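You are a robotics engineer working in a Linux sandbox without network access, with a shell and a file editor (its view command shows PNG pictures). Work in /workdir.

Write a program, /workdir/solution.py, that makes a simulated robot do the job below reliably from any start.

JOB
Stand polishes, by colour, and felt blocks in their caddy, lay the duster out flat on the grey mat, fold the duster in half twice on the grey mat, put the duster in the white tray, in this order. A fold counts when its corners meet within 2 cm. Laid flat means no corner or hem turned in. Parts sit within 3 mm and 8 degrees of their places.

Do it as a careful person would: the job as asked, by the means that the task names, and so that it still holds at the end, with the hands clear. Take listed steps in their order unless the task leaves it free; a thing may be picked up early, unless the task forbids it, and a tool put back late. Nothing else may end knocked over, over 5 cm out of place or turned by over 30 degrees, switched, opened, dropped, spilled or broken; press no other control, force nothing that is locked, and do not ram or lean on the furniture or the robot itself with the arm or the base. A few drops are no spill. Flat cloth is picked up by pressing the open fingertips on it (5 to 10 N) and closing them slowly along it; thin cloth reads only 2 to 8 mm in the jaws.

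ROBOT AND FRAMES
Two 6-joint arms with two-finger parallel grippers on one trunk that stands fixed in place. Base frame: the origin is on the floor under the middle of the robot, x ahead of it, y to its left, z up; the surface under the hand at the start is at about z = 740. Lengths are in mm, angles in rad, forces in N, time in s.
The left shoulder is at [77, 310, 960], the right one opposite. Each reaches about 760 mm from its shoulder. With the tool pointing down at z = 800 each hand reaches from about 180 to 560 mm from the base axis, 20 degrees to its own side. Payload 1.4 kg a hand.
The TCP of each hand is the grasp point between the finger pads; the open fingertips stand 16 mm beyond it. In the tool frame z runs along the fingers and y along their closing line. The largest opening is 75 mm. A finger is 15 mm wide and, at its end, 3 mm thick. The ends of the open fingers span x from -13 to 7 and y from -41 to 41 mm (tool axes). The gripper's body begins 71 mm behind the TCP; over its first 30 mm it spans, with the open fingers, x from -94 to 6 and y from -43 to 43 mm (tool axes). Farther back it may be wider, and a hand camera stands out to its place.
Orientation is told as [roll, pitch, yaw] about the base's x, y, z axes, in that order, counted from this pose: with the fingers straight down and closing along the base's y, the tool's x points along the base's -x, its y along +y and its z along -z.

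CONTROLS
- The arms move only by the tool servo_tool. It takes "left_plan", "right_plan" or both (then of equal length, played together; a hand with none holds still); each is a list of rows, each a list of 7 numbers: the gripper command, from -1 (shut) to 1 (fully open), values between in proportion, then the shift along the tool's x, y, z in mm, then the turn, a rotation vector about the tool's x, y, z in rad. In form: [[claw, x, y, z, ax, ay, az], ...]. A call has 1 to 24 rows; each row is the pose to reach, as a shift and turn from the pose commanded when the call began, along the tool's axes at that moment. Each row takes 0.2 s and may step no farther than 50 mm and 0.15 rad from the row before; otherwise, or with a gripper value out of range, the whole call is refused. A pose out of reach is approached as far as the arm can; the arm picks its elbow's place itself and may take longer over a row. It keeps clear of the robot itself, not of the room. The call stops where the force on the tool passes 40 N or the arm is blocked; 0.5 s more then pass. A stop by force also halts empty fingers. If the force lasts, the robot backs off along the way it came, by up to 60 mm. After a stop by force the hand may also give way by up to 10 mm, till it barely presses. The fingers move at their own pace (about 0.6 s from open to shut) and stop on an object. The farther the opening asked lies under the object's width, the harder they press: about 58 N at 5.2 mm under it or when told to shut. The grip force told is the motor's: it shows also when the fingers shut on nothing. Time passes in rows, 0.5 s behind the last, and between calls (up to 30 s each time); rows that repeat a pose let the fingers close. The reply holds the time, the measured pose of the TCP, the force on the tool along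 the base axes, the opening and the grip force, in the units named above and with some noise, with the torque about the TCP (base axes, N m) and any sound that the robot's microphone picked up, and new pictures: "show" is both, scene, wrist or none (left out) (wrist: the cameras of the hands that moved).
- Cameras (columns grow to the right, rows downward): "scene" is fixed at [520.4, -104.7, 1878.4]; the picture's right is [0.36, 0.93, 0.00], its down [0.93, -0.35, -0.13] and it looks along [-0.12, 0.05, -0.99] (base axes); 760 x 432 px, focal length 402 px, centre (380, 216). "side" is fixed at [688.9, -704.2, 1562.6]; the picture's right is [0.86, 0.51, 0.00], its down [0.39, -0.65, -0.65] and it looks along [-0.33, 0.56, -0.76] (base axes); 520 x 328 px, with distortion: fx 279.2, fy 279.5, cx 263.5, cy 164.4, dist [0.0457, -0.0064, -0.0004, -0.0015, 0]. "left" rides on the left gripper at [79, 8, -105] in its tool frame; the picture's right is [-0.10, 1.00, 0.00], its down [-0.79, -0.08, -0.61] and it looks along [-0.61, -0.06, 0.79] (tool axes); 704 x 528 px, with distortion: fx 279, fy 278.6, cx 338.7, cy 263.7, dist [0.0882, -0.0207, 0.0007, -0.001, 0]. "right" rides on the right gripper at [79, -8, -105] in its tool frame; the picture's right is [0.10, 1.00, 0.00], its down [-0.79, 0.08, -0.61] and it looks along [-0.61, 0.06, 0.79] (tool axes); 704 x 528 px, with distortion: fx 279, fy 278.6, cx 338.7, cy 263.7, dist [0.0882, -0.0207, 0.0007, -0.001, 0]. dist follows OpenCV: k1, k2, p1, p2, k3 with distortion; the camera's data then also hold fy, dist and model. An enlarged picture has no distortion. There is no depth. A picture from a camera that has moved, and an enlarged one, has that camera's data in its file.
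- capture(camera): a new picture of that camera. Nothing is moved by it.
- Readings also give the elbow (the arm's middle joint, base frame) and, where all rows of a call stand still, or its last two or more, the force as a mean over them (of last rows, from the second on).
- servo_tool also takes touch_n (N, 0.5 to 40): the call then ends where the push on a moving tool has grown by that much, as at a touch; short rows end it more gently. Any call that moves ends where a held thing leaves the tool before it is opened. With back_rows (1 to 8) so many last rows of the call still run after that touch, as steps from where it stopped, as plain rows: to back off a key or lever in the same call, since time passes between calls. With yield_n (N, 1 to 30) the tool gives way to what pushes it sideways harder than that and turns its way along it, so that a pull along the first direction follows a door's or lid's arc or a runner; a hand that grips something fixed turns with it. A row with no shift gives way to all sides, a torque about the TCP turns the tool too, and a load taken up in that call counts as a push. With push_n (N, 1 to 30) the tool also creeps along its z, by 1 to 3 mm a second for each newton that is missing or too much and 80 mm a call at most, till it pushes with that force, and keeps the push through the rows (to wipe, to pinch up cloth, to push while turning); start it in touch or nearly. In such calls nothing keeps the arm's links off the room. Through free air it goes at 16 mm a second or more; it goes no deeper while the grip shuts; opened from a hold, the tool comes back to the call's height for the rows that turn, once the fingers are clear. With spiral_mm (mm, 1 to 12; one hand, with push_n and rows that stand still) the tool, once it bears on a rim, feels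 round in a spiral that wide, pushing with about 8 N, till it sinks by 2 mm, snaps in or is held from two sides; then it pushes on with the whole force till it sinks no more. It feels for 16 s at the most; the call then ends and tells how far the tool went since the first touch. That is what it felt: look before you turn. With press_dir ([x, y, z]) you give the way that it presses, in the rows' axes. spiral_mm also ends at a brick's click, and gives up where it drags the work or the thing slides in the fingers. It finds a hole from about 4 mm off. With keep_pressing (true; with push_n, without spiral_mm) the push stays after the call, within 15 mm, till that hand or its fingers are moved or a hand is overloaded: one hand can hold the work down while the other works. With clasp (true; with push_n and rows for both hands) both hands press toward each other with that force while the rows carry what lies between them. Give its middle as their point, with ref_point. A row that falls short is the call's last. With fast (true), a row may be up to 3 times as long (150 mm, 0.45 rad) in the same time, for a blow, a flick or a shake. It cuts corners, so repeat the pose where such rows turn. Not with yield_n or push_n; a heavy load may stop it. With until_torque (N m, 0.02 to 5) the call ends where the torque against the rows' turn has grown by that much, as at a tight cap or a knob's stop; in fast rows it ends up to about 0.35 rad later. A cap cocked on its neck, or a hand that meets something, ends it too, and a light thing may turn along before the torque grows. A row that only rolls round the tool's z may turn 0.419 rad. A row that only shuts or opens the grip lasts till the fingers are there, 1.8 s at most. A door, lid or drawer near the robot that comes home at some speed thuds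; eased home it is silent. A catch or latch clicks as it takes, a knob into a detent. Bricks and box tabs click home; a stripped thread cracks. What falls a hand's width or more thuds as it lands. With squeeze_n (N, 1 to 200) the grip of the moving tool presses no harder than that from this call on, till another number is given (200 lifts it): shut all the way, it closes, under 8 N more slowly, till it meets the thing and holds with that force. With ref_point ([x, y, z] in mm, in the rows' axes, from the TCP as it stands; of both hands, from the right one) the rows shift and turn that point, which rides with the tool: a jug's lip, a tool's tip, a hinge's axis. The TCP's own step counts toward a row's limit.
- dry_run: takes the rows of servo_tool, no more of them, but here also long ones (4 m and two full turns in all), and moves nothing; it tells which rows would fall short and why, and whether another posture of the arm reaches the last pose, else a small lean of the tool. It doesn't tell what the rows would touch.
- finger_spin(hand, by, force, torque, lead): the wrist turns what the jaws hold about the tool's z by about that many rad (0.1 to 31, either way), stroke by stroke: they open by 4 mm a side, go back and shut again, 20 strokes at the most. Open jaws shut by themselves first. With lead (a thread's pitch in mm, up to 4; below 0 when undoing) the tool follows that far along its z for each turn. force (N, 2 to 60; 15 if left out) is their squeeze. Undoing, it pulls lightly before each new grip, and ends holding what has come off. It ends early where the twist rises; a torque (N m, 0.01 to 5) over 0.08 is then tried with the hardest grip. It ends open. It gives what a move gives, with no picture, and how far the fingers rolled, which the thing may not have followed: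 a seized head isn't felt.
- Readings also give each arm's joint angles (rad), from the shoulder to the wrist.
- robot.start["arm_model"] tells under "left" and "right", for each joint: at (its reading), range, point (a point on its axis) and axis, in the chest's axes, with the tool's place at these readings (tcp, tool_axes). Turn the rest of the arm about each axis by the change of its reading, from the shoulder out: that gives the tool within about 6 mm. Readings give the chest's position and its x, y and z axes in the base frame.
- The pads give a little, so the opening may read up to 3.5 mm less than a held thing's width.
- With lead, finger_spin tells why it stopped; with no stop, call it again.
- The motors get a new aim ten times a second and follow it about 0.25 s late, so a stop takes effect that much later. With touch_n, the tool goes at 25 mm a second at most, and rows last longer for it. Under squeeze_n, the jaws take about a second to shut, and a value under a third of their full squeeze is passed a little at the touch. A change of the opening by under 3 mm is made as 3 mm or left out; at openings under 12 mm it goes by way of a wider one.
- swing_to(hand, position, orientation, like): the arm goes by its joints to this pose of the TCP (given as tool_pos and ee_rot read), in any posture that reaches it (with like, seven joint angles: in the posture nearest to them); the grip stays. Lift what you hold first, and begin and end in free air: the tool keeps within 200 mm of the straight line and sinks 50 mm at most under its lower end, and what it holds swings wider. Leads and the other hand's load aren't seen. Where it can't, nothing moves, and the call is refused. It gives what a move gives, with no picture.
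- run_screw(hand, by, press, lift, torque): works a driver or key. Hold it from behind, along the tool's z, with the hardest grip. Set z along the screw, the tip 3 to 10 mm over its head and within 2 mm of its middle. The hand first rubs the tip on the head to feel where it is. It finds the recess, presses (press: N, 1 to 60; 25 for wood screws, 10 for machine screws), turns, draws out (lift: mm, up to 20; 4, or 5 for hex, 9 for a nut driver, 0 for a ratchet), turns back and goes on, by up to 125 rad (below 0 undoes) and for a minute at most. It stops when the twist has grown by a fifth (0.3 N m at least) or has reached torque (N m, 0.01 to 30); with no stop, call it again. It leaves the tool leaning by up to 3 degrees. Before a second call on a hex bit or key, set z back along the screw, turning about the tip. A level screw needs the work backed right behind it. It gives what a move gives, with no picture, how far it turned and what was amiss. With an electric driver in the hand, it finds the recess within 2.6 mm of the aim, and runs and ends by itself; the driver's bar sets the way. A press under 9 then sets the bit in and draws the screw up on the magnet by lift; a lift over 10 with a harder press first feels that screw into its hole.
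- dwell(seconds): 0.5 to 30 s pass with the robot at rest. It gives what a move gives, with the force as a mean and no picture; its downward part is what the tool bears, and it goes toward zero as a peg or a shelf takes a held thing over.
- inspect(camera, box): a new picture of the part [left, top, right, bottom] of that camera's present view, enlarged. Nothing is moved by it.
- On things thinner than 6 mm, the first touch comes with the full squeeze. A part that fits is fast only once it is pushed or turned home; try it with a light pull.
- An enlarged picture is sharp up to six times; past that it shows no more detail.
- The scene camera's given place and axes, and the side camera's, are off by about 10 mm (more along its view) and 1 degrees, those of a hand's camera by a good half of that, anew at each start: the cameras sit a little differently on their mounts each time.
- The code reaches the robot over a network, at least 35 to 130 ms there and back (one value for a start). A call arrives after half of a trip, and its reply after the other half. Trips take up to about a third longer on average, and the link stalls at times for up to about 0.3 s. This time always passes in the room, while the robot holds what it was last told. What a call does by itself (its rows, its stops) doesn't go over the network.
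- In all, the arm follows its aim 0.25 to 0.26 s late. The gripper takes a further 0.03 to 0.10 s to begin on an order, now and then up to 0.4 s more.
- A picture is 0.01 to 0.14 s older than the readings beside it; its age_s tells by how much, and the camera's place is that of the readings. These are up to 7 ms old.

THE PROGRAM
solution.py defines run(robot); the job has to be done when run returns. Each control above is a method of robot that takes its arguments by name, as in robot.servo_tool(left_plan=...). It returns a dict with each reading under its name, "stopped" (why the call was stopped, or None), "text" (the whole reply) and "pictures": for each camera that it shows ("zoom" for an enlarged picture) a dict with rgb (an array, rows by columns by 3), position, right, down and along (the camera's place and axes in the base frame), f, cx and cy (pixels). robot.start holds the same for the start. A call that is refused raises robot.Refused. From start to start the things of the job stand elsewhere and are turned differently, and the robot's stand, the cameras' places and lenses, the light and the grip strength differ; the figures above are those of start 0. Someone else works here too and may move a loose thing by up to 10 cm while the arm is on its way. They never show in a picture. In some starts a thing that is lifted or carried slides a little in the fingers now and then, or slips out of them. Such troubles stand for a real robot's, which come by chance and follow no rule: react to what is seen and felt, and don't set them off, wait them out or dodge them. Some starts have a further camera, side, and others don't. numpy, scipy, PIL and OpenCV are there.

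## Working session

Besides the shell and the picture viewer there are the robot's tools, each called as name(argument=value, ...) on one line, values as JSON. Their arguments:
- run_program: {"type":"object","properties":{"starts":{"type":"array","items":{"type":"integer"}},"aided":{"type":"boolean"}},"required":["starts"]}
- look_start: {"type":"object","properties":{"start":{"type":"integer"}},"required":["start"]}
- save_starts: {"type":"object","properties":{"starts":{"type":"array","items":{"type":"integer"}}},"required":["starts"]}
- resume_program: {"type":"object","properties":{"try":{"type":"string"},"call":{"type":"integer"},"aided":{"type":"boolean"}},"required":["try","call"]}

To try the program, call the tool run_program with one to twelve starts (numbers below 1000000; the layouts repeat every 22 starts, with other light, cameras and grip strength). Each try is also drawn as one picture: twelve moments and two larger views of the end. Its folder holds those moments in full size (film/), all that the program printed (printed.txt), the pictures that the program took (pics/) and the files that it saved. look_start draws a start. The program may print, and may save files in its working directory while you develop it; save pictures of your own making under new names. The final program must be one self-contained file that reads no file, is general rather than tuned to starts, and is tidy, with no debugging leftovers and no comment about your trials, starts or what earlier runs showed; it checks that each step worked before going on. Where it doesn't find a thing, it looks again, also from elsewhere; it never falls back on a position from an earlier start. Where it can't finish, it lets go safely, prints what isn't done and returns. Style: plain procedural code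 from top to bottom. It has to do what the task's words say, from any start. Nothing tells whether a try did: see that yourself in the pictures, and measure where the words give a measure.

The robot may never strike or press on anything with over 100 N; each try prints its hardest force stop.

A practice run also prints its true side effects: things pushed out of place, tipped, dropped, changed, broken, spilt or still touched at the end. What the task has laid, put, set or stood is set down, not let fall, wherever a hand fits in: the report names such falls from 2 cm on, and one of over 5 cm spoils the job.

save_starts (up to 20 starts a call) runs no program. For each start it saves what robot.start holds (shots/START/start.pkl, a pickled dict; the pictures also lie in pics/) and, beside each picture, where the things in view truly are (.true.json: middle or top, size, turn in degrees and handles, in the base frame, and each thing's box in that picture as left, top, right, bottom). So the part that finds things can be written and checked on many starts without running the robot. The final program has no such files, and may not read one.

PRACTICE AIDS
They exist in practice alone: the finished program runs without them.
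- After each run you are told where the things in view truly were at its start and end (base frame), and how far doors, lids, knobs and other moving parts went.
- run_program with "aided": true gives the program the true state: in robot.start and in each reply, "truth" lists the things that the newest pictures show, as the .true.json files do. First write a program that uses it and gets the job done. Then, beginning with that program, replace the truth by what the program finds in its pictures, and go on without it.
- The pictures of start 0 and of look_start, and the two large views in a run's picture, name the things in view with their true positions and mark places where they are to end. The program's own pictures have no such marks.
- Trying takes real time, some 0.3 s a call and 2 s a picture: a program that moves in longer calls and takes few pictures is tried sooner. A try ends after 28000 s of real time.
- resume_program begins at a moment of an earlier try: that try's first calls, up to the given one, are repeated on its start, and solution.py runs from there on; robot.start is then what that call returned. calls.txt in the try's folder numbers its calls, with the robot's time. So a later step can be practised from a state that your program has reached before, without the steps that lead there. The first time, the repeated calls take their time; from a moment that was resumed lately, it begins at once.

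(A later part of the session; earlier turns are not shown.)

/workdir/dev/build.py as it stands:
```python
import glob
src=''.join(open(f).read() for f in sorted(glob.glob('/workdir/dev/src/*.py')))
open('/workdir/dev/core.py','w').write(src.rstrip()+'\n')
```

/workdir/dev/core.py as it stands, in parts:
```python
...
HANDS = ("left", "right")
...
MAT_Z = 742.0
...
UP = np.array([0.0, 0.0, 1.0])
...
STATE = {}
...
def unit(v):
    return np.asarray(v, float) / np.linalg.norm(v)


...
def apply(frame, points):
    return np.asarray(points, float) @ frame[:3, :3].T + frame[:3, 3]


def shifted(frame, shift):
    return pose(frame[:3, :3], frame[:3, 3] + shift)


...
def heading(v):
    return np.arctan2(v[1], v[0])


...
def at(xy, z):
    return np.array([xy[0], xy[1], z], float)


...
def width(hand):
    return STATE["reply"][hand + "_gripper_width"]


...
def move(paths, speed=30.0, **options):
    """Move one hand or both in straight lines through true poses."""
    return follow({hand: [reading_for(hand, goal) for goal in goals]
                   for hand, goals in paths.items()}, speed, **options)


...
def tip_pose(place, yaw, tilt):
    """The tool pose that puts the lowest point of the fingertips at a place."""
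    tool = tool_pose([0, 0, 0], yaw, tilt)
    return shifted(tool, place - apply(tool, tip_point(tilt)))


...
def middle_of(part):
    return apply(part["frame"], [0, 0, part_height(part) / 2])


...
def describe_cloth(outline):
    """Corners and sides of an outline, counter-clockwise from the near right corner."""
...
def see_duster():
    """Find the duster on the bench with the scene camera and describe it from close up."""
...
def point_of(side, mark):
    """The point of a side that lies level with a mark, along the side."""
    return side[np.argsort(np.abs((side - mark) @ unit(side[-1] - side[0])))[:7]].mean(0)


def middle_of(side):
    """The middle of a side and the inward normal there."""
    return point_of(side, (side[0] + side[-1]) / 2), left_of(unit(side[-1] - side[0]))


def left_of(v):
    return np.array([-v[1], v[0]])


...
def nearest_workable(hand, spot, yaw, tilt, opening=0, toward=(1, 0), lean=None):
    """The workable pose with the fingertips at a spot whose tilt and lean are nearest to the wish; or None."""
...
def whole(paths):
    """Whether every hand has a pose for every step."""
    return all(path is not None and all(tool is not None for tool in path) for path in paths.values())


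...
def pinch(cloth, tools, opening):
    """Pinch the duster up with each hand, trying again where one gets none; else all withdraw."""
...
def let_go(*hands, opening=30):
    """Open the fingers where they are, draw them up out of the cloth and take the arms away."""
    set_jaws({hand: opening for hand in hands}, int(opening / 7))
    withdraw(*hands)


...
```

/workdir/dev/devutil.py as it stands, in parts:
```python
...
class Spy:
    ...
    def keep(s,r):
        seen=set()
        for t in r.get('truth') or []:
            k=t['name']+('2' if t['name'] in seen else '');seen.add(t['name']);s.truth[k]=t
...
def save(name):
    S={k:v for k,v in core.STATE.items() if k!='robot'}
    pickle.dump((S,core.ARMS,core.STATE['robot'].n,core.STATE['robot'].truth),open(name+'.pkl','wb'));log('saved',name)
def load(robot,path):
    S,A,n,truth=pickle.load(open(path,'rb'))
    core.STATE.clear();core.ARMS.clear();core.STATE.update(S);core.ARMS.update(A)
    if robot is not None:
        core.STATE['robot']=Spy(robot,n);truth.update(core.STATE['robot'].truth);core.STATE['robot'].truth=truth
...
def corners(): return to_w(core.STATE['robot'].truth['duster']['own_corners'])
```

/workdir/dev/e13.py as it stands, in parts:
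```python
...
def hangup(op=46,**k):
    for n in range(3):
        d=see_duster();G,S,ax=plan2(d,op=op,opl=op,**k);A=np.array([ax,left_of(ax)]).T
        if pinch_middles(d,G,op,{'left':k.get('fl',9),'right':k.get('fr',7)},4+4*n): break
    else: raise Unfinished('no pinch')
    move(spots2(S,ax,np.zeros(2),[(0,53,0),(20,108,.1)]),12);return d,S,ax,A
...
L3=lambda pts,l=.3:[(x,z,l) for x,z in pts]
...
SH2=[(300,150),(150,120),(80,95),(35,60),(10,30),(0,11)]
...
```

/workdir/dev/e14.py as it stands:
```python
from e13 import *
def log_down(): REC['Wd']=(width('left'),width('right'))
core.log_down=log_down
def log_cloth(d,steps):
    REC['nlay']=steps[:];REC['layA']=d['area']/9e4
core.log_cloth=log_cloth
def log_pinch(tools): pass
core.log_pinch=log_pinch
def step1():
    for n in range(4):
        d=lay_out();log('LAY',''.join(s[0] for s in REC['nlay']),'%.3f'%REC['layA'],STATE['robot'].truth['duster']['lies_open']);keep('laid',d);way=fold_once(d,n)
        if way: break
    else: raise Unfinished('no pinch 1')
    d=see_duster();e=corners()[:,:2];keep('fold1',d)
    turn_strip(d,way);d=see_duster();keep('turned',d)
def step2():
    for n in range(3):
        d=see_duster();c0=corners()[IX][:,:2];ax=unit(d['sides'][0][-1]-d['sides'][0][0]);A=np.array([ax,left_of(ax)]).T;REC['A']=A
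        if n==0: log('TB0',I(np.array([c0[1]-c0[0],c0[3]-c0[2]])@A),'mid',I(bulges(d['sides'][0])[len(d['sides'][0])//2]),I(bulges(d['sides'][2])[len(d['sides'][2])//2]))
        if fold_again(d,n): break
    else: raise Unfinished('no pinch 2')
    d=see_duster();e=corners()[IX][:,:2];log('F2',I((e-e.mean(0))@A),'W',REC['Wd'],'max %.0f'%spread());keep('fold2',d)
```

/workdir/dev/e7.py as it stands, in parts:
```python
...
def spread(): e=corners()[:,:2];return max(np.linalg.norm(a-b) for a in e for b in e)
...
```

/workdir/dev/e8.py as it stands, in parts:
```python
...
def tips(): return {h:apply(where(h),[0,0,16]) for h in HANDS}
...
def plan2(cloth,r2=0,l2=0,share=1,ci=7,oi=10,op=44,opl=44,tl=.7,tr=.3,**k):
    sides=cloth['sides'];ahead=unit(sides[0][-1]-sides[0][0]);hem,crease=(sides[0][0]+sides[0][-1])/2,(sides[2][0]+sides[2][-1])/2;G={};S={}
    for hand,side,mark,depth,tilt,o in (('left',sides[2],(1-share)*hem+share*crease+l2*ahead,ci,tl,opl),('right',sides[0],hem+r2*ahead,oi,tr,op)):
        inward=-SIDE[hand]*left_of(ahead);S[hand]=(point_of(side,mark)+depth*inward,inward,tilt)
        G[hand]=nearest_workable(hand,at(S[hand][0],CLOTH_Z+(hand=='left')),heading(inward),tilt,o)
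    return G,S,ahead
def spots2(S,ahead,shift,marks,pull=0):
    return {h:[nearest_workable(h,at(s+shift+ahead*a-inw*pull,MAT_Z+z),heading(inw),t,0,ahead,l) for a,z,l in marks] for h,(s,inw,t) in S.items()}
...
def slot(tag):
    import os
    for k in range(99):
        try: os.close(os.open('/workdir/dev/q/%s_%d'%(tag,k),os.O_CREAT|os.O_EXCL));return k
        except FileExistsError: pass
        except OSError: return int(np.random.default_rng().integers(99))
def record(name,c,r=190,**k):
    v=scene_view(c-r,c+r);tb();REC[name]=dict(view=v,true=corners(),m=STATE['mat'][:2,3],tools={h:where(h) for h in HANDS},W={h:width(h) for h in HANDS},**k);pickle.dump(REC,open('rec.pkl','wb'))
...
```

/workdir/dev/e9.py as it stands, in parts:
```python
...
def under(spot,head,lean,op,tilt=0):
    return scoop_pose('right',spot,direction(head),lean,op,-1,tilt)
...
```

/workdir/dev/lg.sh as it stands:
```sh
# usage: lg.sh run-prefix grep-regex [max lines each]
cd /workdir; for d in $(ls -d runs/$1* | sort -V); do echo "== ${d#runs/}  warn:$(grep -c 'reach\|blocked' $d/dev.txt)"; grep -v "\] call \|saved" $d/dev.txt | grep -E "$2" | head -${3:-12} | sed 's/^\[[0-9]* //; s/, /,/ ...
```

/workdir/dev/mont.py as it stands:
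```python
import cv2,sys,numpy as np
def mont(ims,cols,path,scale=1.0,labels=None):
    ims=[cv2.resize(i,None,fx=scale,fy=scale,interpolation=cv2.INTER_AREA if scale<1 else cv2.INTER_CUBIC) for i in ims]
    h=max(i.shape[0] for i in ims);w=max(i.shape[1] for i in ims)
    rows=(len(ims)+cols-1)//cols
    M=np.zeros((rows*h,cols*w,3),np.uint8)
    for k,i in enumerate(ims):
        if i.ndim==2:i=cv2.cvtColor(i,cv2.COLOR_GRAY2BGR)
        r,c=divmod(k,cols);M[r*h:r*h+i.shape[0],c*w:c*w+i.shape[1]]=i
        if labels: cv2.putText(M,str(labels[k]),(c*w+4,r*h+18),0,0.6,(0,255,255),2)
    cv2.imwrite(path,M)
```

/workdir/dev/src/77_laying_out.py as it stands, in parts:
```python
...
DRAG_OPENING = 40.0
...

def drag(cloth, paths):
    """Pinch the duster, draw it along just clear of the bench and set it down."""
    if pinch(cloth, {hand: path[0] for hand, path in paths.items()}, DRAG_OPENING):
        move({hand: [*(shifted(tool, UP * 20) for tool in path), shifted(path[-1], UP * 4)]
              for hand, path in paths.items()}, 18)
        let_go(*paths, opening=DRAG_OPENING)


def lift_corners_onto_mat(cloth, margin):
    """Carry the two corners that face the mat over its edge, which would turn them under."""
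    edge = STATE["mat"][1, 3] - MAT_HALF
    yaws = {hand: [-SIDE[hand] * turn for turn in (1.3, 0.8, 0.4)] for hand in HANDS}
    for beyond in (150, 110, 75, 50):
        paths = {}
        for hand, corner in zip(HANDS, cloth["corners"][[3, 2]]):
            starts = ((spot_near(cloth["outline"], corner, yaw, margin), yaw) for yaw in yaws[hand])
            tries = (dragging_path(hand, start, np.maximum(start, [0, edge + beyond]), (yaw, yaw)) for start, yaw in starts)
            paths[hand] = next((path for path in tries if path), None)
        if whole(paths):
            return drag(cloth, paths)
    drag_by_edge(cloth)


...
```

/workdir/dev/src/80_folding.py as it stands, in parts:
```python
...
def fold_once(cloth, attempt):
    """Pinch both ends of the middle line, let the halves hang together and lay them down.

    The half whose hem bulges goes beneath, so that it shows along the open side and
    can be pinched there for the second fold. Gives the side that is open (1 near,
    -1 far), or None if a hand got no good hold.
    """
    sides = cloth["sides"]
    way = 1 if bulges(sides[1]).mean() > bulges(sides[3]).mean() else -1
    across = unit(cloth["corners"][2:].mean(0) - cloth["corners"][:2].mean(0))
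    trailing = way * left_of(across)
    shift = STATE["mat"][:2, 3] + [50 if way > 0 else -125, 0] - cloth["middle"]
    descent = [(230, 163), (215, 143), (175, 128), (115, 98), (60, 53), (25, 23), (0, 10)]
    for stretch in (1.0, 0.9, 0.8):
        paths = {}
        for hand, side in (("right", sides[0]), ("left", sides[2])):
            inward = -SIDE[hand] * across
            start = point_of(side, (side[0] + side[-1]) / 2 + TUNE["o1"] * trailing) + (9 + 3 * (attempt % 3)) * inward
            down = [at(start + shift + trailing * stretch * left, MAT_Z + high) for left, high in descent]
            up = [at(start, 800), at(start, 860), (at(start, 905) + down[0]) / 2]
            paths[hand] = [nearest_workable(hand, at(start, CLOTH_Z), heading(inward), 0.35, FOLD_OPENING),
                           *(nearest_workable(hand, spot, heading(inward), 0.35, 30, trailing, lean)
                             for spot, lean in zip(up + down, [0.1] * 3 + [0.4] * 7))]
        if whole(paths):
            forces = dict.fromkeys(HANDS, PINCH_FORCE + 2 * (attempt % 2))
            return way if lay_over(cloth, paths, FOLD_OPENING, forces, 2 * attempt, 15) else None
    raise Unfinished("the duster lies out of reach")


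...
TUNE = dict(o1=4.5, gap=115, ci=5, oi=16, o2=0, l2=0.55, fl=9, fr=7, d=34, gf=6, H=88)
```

View /workdir/out/a.png

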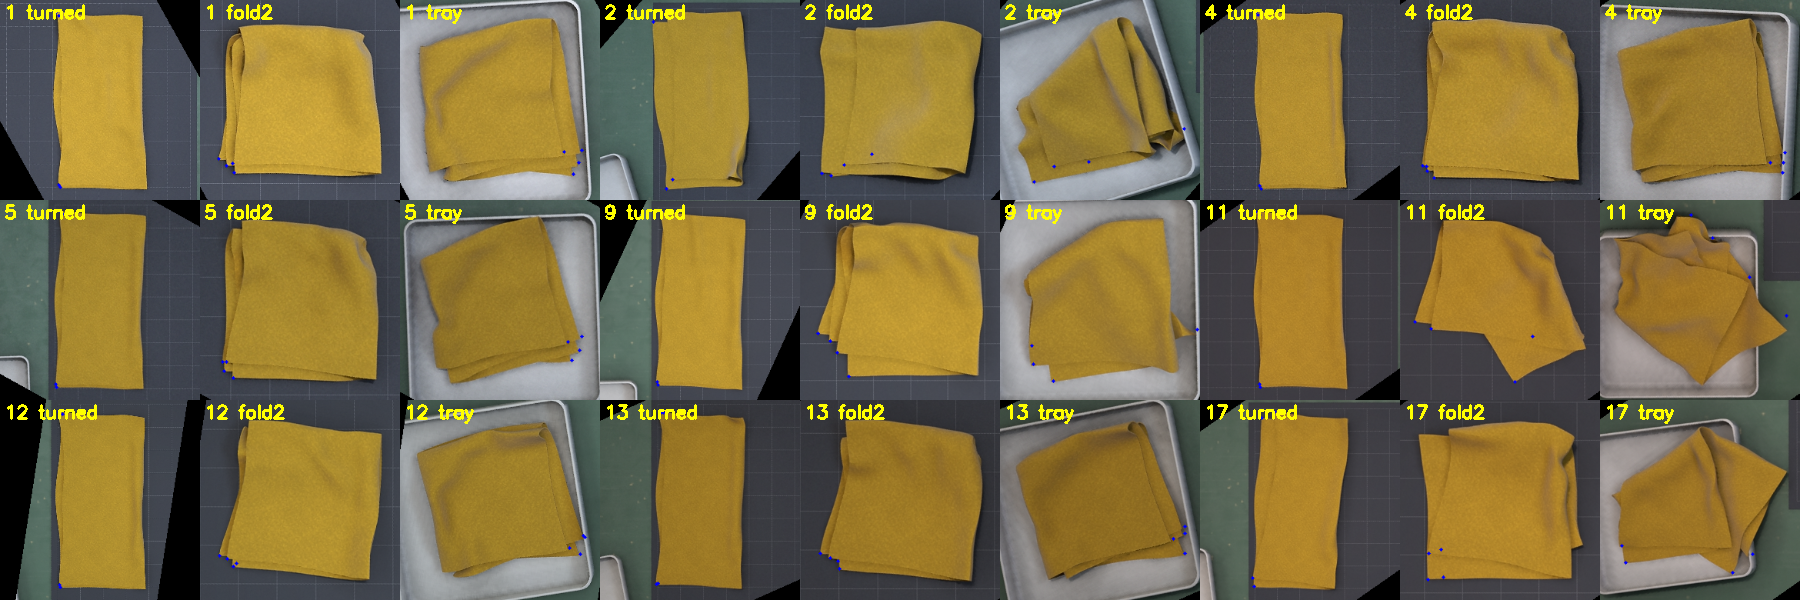

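```bash
cd /workdir/dev; cat ../runs/116_start15/dev.txt | cut -c1-200 | head; ls ../runs/116_start15/pics | wc -l; ls ../runs/116_start15/pics | grep zoom | grep png | head -40 | tr '\n' ' '; python3 - <<'P'
import glob,cv2
from mont import *
fs=sorted(glob.glob('/workdir/runs/116_start15/pics/*zoom*.png'))[-21:]
def fit(i): s=min(260/i.shape[1],260/i.shape[0]);return cv2.resize(i,None,fx=s,fy=s,interpolation=cv2.INTER_AREA)
mont([fit(cv2.imread(f)) for f in fs],7,'/workdir/out/a.png',1,[f.split('/')[-1][:4] for f in fs])
P
```

```text
[60 96] saved cal
[60 96] ci 3.5
[310 569] call 310 servo_tool stopped:  ["left hand out of reach, approached as far as the arm can: row 19 (row 19: the arm would meet the robot's body; short by 4.0 mm and 0.017 rad)"] [] 
[380 707] call 380 servo_tool stopped: in row 24 (left hand): the arm was blocked (hand on so [] [] ['pinch', 'take_ridge', 'press_down', 'follow']
[381 711] call 381 servo_tool stopped: in row 15 (left hand): the arm was blocked (hand on so [] [] ['pinch', 'take_ridge', 'play', 'follow']
[401 756] EXC '%.3f'%REC['layA'],STATE['robot'].truth['duster']['lies_open']);keep('laid',d);way=fold_once(d,n)|  File "/workdir/dev/core.py", line 1834, in lay_out|    raise Unfinished("the duster wi
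142
003_zoom.png 075_zoom.png 123_zoom.png 143_zoom.png 162_zoom.png 177_zoom.png 191_zoom.png 205_zoom.png 220_zoom.png 234_zoom.png 253_zoom.png 271_zoom.png 286_zoom.png 301_zoom.png 315_zoom.png 333_zoom.png 347_zoom.png 363_zoom.png 378_zoom.png 392_zoom.png 427_zoom.png 
```

View /workdir/out/a.png

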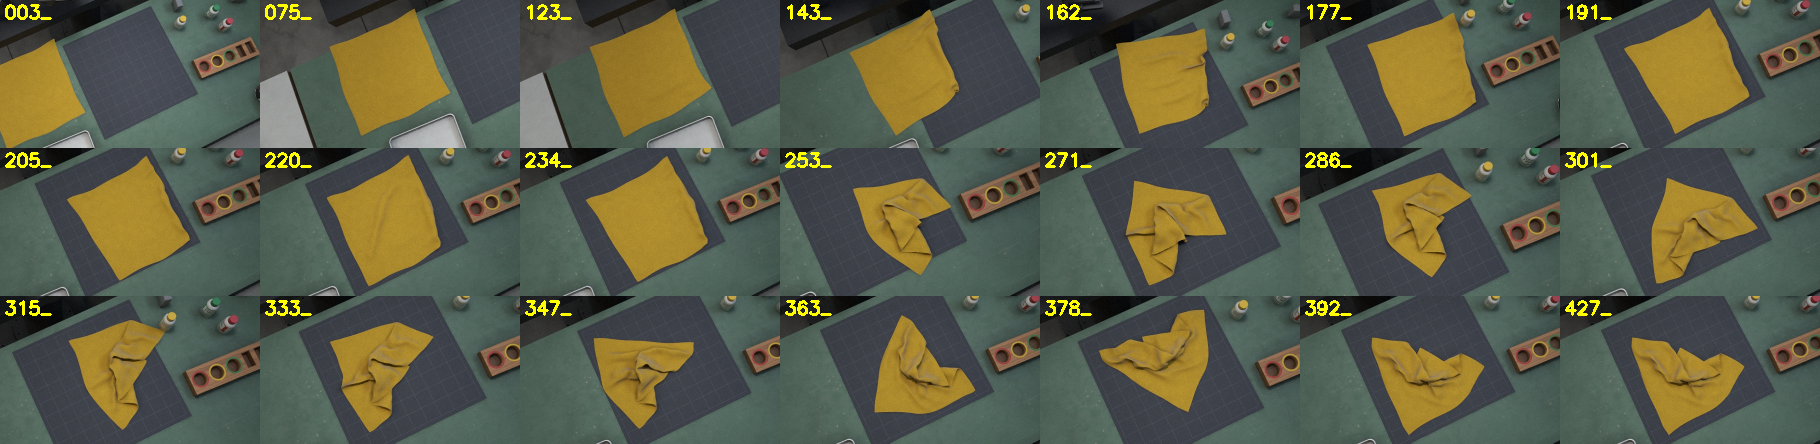

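```bash
cd /workdir/dev; sh lg.sh 114 "TK|^[0-9]*\] (H|D|F2|F1) |\] (H|D|F2|F1)" 9; for r in $(ls -d ../runs/*start0 ../runs/*start20 | tail -12); do echo $r $(grep -c " L \[" $r/dev.txt 2>/dev/null) $(grep " L \[" $r/dev.txt 2>/dev/null| tail -1); done
```

```text
== 114_start1  warn:0
260] TK 2.7 ('r',[12,15],2.7,[134,-134]) ('l',[14,14],2.7,[129,-130])
282] F1 1 [[-8,3],[2,2]]
334] TK 3.9 ('r',[9,16],3.3,[133,136,-134,-132])
342] H len [140,139,141,131] [[9,-11],[4,-21],[19,-3],[31,-14]] W 3.6 3.0
348] D sh2 0.8 [[128,-21],[121,-34],[134,-16],[125,-21]] max 22
363] D sh2 0.8 [[130,-22],[123,-34],[133,-16],[125,-23]] max 21
377] D sh2 0.3 [[128,-21],[120,-31],[132,-17],[126,-20]] max 19
391] D sh2 0.3 [[128,-20],[121,-30],[132,-17],[126,-20]] max 17
403] F2 max 18
== 114_start2  warn:0
237] TK 2.3 ('r',[12,16],2.5,[133,-136]) ('l',[18,15],2.3,[129,-131])
261] F1 1 [[-5,8],[-5,6]]
313] TK 2.2 ('r',[8,17],3.5,[128,135,-139,-132])
320] H len [137,138,143,125] [[-3,-17],[-18,-24],[22,-13],[16,-16]] W 2.2 3.5
326] D sh2 0.3 [[130,-6],[123,-15],[140,-15],[127,-18]] max 17
339] D sh2 0.3 [[130,-12],[124,-21],[140,-14],[126,-18]] max 17
355] D sh2 0.8 [[129,-13],[126,-20],[136,-12],[116,-19]] max 21
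371] D sh2 0.8 [[131,-11],[125,-20],[140,-9],[117,-21]] max 26
384] F2 max 25
== 114_start4  warn:0
186] TK 2.6 ('r',[12,13],2.6,[134,-134]) ('l',[15,12],2.6,[130,-133])
211] F1 1 [[-3,5],[-1,3]]
263] TK 1.7 ('r',[11,14],4.3,[131,135,-135,-133])
270] H len [139,138,141,129] [[6,-20],[-10,-29],[16,-16],[22,-18]] W 1.7 4.1
276] D sh2 0.3 [[133,-3],[118,-19],[137,-13],[130,-13]] max 22
289] D sh2 0.3 [[132,-7],[123,-17],[137,-14],[128,-13]] max 15
305] D sh2 0.8 [[130,-10],[123,-18],[134,-14],[123,-15]] max 12
321] D sh2 0.8 [[132,-11],[124,-21],[135,-13],[123,-15]] max 14
338] F2 max 14
== 114_start5  warn:1
270] TK 2.7 ('r',[9,14],2.3,[133,-134]) ('l',[17,12],2.7,[130,-134])
293] F1 1 [[-7,6],[-4,6]]
348] TK 2.2 ('r',[11,21],3.1,[131,134,-133,-129])
356] H len [139,138,138,127] [[5,-14],[-6,-22],[35,-11],[34,-10]] W 2.2 3.1
361] D sh2 0.8 [[130,-5],[106,-29],[131,-9],[123,-8]] max 34
376] D sh2 0.8 [[129,-7],[111,-25],[132,-7],[121,-9]] max 28
389] D sh2 0.3 [[129,-5],[104,-29],[134,-8],[124,-8]] max 36
403] D sh2 0.3 [[128,-10],[101,-34],[132,-10],[122,-9]] max 39
420] F2 max 41
== 114_start9  warn:1
255] TK 2.3 ('r',[11,16],2.5,[134,-134]) ('l',[16,16],2.3,[128,-133])
278] F1 1 [[-10,7],[-2,5]]
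333] TK 2.9 ('r',[11,18],3.4,[130,136,-131,-132])
341] H len [138,139,139,134] [[6,13],[-13,9],[18,22],[24,11]] W 2.9 3.4
346] D sh2 0.3 [[131,-6],[119,-29],[134,-11],[129,-14]] max 26
360] D sh2 0.3 [[130,-8],[120,-31],[134,-11],[129,-14]] max 24
375] D sh2 0.8 [[127,-14],[123,-30],[132,-11],[126,-14]] max 21
390] D sh2 0.8 [[127,-14],[122,-30],[133,-9],[127,-13]] max 24
402] F2 max 24
== 114_start11  warn:0
244] TK 2.5 ('r',[11,15],2.5,[134,-135]) ('l',[17,17],2.5,[129,-130])
267] F1 1 [[-7,4],[-2,3]]
320] TK 3.0 ('r',[10,15],3.2,[130,136,-136,-134])
328] H len [139,140,139,127] [[3,-6],[-6,-15],[8,3],[19,-8]] W 3.0 3.0
333] D sh2 0.8 [[127,-19],[122,-31],[135,-11],[125,-16]] max 23
348] D sh2 0.8 [[127,-21],[124,-32],[132,-14],[123,-21]] max 20
362] D sh2 0.3 [[126,-16],[121,-27],[132,-10],[125,-15]] max 20
376] D sh2 0.3 [[127,-14],[122,-25],[133,-8],[125,-13]] max 20
393] F2 max 19
== 114_start12  warn:0
224] TK 2.6 ('r',[13,15],2.2,[136,-134]) ('l',[14,12],2.6,[130,-132])
246] F1 1 [[-5,6],[-2,5]]
301] TK 3.0 ('r',[10,18],3.3,[133,137,-133,-132])
308] H len [149,150,149,131] [[-1,1],[-8,-5],[2,20],[8,5]] W 3.0 3.3
313] D sh2 0.3 [[130,-4],[120,-19],[132,6],[127,-1]] max 29
327] D sh2 0.3 [[129,-4],[122,-17],[132,9],[124,-3]] max 28
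340] D sh2 0.8 [[129,-8],[125,-20],[129,13],[120,0]] max 33
355] D sh2 0.8 [[132,-8],[127,-20],[133,13],[123,1]] max 34
367] F2 max 34
== 114_start13  warn:0
228] TK 2.3 ('r',[14,14],2.3,[134,-136]) ('l',[16,12],2.3,[128,-133])
250] F1 1 [[-4,4],[-3,5]]
306] TK 2.1 ('r',[6,17],2.9,[130,136,-136,-134])
313] H len [138,140,142,131] [[11,-11],[4,-14],[31,-7],[29,-11]] W 2.1 2.6
319] D sh2 0.3 [[131,-4],[123,-13],[135,-13],[129,-14]] max 12
332] D sh2 0.3 [[129,-6],[123,-13],[134,-11],[126,-15]] max 11
346] D sh2 0.8 [[132,-5],[130,-11],[137,-13],[128,-16]] max 12
362] D sh2 0.8 [[132,-12],[120,-24],[135,-15],[126,-15]] max 17
375] F2 max 17
== 114_start15  warn:0
177] TK 2.2 ('r',[12,15],2.2,[134,-133]) ('l',[16,15],2.2,[131,-131])
203] F1 1 [[-7,6],[-4,4]]
253] TK 1.6 ('r',[7,16],4.3,[132,138,-137,-129])
261] H len [139,144,138,126] [[11,-6],[7,-16],[17,-3],[22,-16]] W 1.6 4.1
268] D sh2 0.8 [[127,-12],[126,-26],[131,-13],[120,-25]] max 16
283] D sh2 0.8 [[126,-18],[122,-30],[123,-18],[110,-31]] max 21
296] D sh2 0.3 [[128,-10],[119,-24],[134,-16],[125,-27]] max 18
310] D sh2 0.3 [[129,-11],[118,-27],[135,-17],[126,-29]] max 20
322] F2 max 21
== 114_start17  warn:0
220] TK 2.7 ('r',[14,16],2.1,[133,-135]) ('l',[16,14],2.7,[128,-131])
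242] F1 1 [[-4,4],[-1,4]]
298] TK 2.1 ('r',[8,15],2.2,[130,131,-138,-135])
306] H len [139,137,140,120] [[-6,-18],[-14,-25],[-2,-3],[23,-18]] W 2.1 2.2
312] D sh2 0.8 [[129,-5],[118,-15],[133,3],[113,-13]] max 25
326] D sh2 0.8 [[130,-7],[118,-18],[133,8],[113,-11]] max 29
341] D sh2 0.3 [[127,-10],[112,-25],[131,1],[116,-14]] max 32
355] D sh2 0.3 [[126,-10],[112,-24],[131,1],[117,-15]] max 31
368] F2 max 31
../runs/005_start0 0
../runs/017_start0 9 [173 315] c [[-209, -20], [60, -106], [125, 177], [-147, 155]] L [186. 282. 290. 273.] D [388. 333.] A 0.773 dent [10. 9. 40. 3.]
../runs/017_start20 9 [173 291] c [[-158, -161], [141, -146], [124, 150], [-172, 134]] L [295. 299. 296. 296.] D [420. 420.] A 0.963 dent [ 6. 7. 6. 10.]
../runs/051_start0 0
../runs/052_start0 0
../runs/053_start0 0
../runs/068_start0 0
../runs/068_start20 0
../runs/071_start0 6 [134 265] L ['pull'] A 0.964 [300, 294, 291, 298] [0, 3, 2, 3] [-12, 5] 1.0
../runs/071_start20 6 [137 230] L ['pull'] A 0.965 [301, 297, 297, 298] [1, 2, 2, 4] [-15, 6] 1.0
../runs/084_start0 7 [154 306] L ['pull'] A 0.967 [301, 297, 294, 300] [1, 2, 2, 1] [-11, 7] 1.0
```

```bash
cd /workdir/dev; python3 - <<'P'
import glob,cv2,json
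from mont import *
fs=[sorted(glob.glob('/workdir/shots/%d/pics/*scene.png'%n))[0] for n in (0,20,22)]
mont([cv2.resize(cv2.imread(f)[60:400,100:660],None,fx=1.1,fy=1.1) for f in fs],3,'/workdir/out/a.png',1,['0','20','22'])
import numpy as np
for n in range(22):
    t=json.load(open(glob.glob('/workdir/shots/%d/pics/*scene*.true.json'%n)[0]))
    t=t['things'] if isinstance(t,dict) else t
    d=[x for x in t if x['name']=='duster'][0];print(n,d['lies_open'],end='; ')
P
```

```text
0 0.52; 1 1.0; 2 1.0; 3 1.0; 4 1.0; 5 1.0; 6 1.0; 7 1.0; 8 1.0; 9 1.0; 10 1.0; 11 1.0; 12 1.0; 13 1.0; 14 1.0; 15 1.0; 16 1.0; 17 1.0; 18 1.0; 19 1.0; 20 0.52; 21 1.0; 
```

View /workdir/out/a.png

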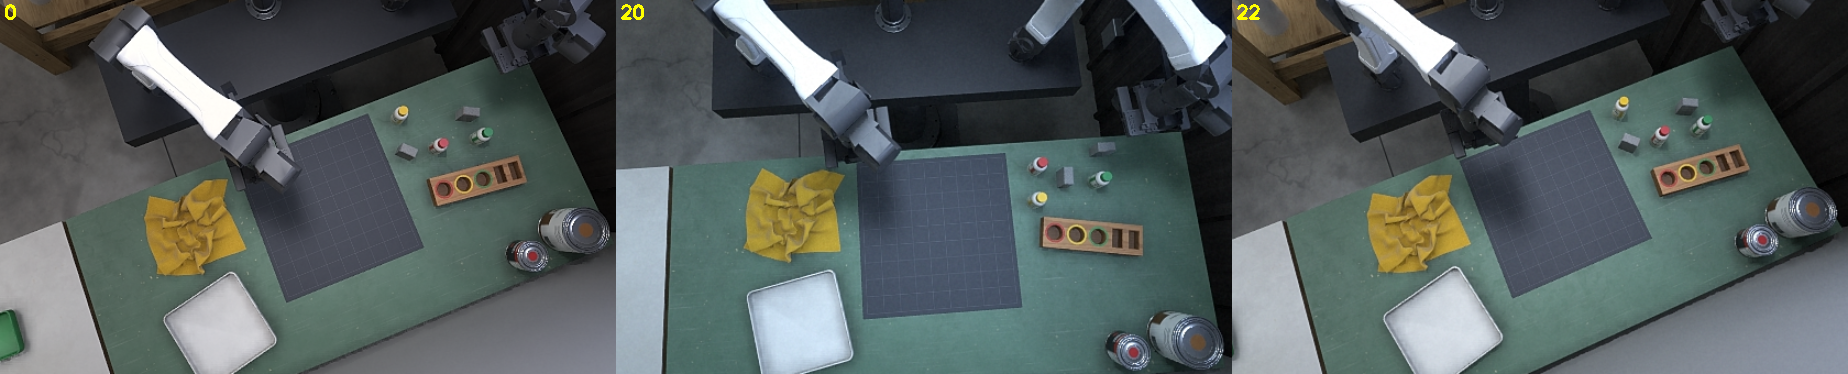

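```bash
cd /workdir/dev; python3 - <<'P'
s=open('src/80_folding.py').read()
s=s.replace('start = point_of(side, (side[0] + side[-1]) / 2 + TUNE["o1"] * trailing) + (9 + 3 * (attempt % 3)) * inward','start = middle_of(side)[0] + (9 + 3 * (attempt % 3)) * inward')
s=s.replace("[0.1] * 3 + [0.4] * 7","[0.1] * 3 + [TUNE[\"l1\"]] * 7").replace("o1=4.5,","l1=0.7,").replace("o2=0","o2=2.5")
open('src/80_folding.py','w').write(s)
s=open('src/77_laying_out.py').read()
old=s[s.index('def drag(cloth'):s.index('def lift_corners_onto_mat')]
new='''def drag(cloth, paths):
    """Pinch the duster, draw it along and set it down backward, so that the hem ahead of the fingers is not turned under."""
    if pinch(cloth, {hand: path[0] for hand, path in paths.items()}, DRAG_OPENING):
        lifted = {}
        for hand, path in paths.items():
            beyond = 16 * unit(path[-1][:3, 3] - path[0][:3, 3] + 0.01 * UP)
            lifted[hand] = [shifted(path[0], UP * 25), *(shifted(tool, UP * 36) for tool in path[1:]),
                            shifted(path[-1], beyond + UP * 36), shifted(path[-1], beyond + UP * 24), shifted(path[-1], UP * 4)]
        move(lifted, 18)
        let_go(*paths, opening=DRAG_OPENING)


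'''
s=s.replace(old,new)
open('src/77_laying_out.py','w').write(s)
P
python3 build.py
cat >> e14.py <<'P'
def log_cloth(d,steps):
    REC['nlay']=steps[:];REC['layA']=d['area']/9e4
    if steps: pic('L'+steps[-1],d,240,STATE['mat'][:2,3] if steps[-1]!='lift' else d['middle']);save('lay%d'%len(steps))
core.log_cloth=log_cloth
def down_path(S,ax,shift,marks,lr=.55,ll=.55,drift=0,dz=0,pull=0):
    return {h:[nearest_workable(h,at(s+shift+ax*a-inw*pull-left_of(ax)*drift*a/150*(a<200)-left_of(ax)*drift*(a>=200),MAT_Z+z+(h=='left')*dz*min(1,z/100)),heading(inw),t,0,ax,l if n==0 else (lr if h=='right' else ll)) for n,(a,z,l) in enumerate(marks)] for h,(s,inw,t) in S.items()}
def lab7(variants,**k):
    d=see_duster();c0=corners()[IX][:,:2];ax=unit(d['sides'][0][-1]-d['sides'][0][0]);A=np.array([ax,left_of(ax)]).T
    log('TB0',I(np.array([c0[1]-c0[0],c0[3]-c0[2]])@A))
    d,S,ax,A=hangup(**k);REC['A']=A;REC['S']=S
    shift=np.array([STATE['mat'][0,3]-130-d['middle'][0],max(0,STATE['mat'][1,3]-65-d['middle'][1])])
    for n,(name,v) in enumerate(variants):
        P=down_path(S,ax,shift,[(300,168,.2),*L3(SH2)],**v)
        if not whole(P): P=down_path(S,ax,shift,[(255,168,.2),(255,150,0),*L3(SH2[1:])],**v)
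        if not whole(P): log('unreach',name);continue
        move({h:p[:2] for h,p in P.items()},16);move({h:p[2:] for h,p in P.items()},16)
        record('down%d'%n,tips()['right'][:2]+ax*110+left_of(ax)*30,110,name_=name,ax=ax);e=corners()[IX]
        log('D',name,I((e-tips()['right'])[:,:2]@A),'max %.0f'%spread())
        if n<len(variants)-1: move(spots2(S,ax,shift,[(40,70,.2),(110,140,.2)]),16)
    W=width('left'),width('right');let_go(*HANDS);d=see_duster();e=corners()[IX][:,:2];log('F2',I((e-e.mean(0))@A),'W',W,'max %.0f'%spread());keep('fold2',d)
P
cat > ../solution.py <<'P'
import sys,os; sys.path.insert(0,'/workdir/dev')
from e14 import *
@guarded
def run(robot):
    k=slot('r117');LIMIT[0]=620
    V=[('base',{}),('dl',dict(lr=.8,ll=.2)),('drift',dict(drift=-30)),('dz',dict(dz=20)),('pull',dict(pull=4))]
    V=V[k%5:]+V[:k%5]
    cal(robot);oi=[12,18][k%2];log('oi',oi);step1();lab7(V,oi=oi,ci=4.5,r2=2.5,l2=2.5)
P
python3 -c "
import e14;from e14 import *
import pickle
load(None,'/workdir/runs/114_start5/turned.pkl');R=pickle.load(open('/workdir/runs/114_start5/rec.pkl','rb'))
d=dict(describe_cloth(R['turned']['outline']),view=R['turned']['view'])
G,S,ax=plan2(d,oi=12,ci=4.5,r2=2.5,l2=2.5)
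print(ax,{h:[np.round(apply(T,[0,0,16])).tolist() for T in v] for h,v in down_path(S,ax,np.array([-130,0]),[(300,168,.2),*L3(SH2)],drift=-30,dz=20).items()})
import inspect;print(inspect.getsource(record))
core.pinch=lambda *a:True;core.move=lambda p,s:print([np.round(T[:3,3]).tolist() for T in p['left']]);core.let_go=lambda *a,**k:0
drag(d,{'left':[tip_pose(at([400,y],743),-1,.5) for y in range(0,101,25)]})
"
```

```text
[ 1. -0.] {'left': [[592.0, 144.0, 934.0], [591.0, 144.0, 916.0], [441.0, 151.0, 886.0], [371.0, 140.0, 860.0], [325.0, 133.0, 818.0], [300.0, 130.0, 782.0], [291.0, 128.0, 759.0]], 'right': [[584.0, 27.0, 912.0], [584.0, 27.0, 894.0], [434.0, 34.0, 864.0], [363.0, 23.0, 839.0], [318.0, 16.0, 804.0], [293.0, 12.0, 774.0], [283.0, 11.0, 755.0]]}
def record(name,c,r=190,**k):
    v=scene_view(c-r,c+r);tb();REC[name]=dict(view=v,true=corners(),m=STATE['mat'][:2,3],tools={h:where(h) for h in HANDS},W={h:width(h) for h in HANDS},**k);pickle.dump(REC,open('rec.pkl','wb'))

[[399.0, 1.0, 785.0], [399.0, 26.0, 796.0], [399.0, 51.0, 796.0], [399.0, 76.0, 796.0], [399.0, 101.0, 796.0], [399.0, 117.0, 796.0], [399.0, 117.0, 784.0], [399.0, 101.0, 764.0]]
```

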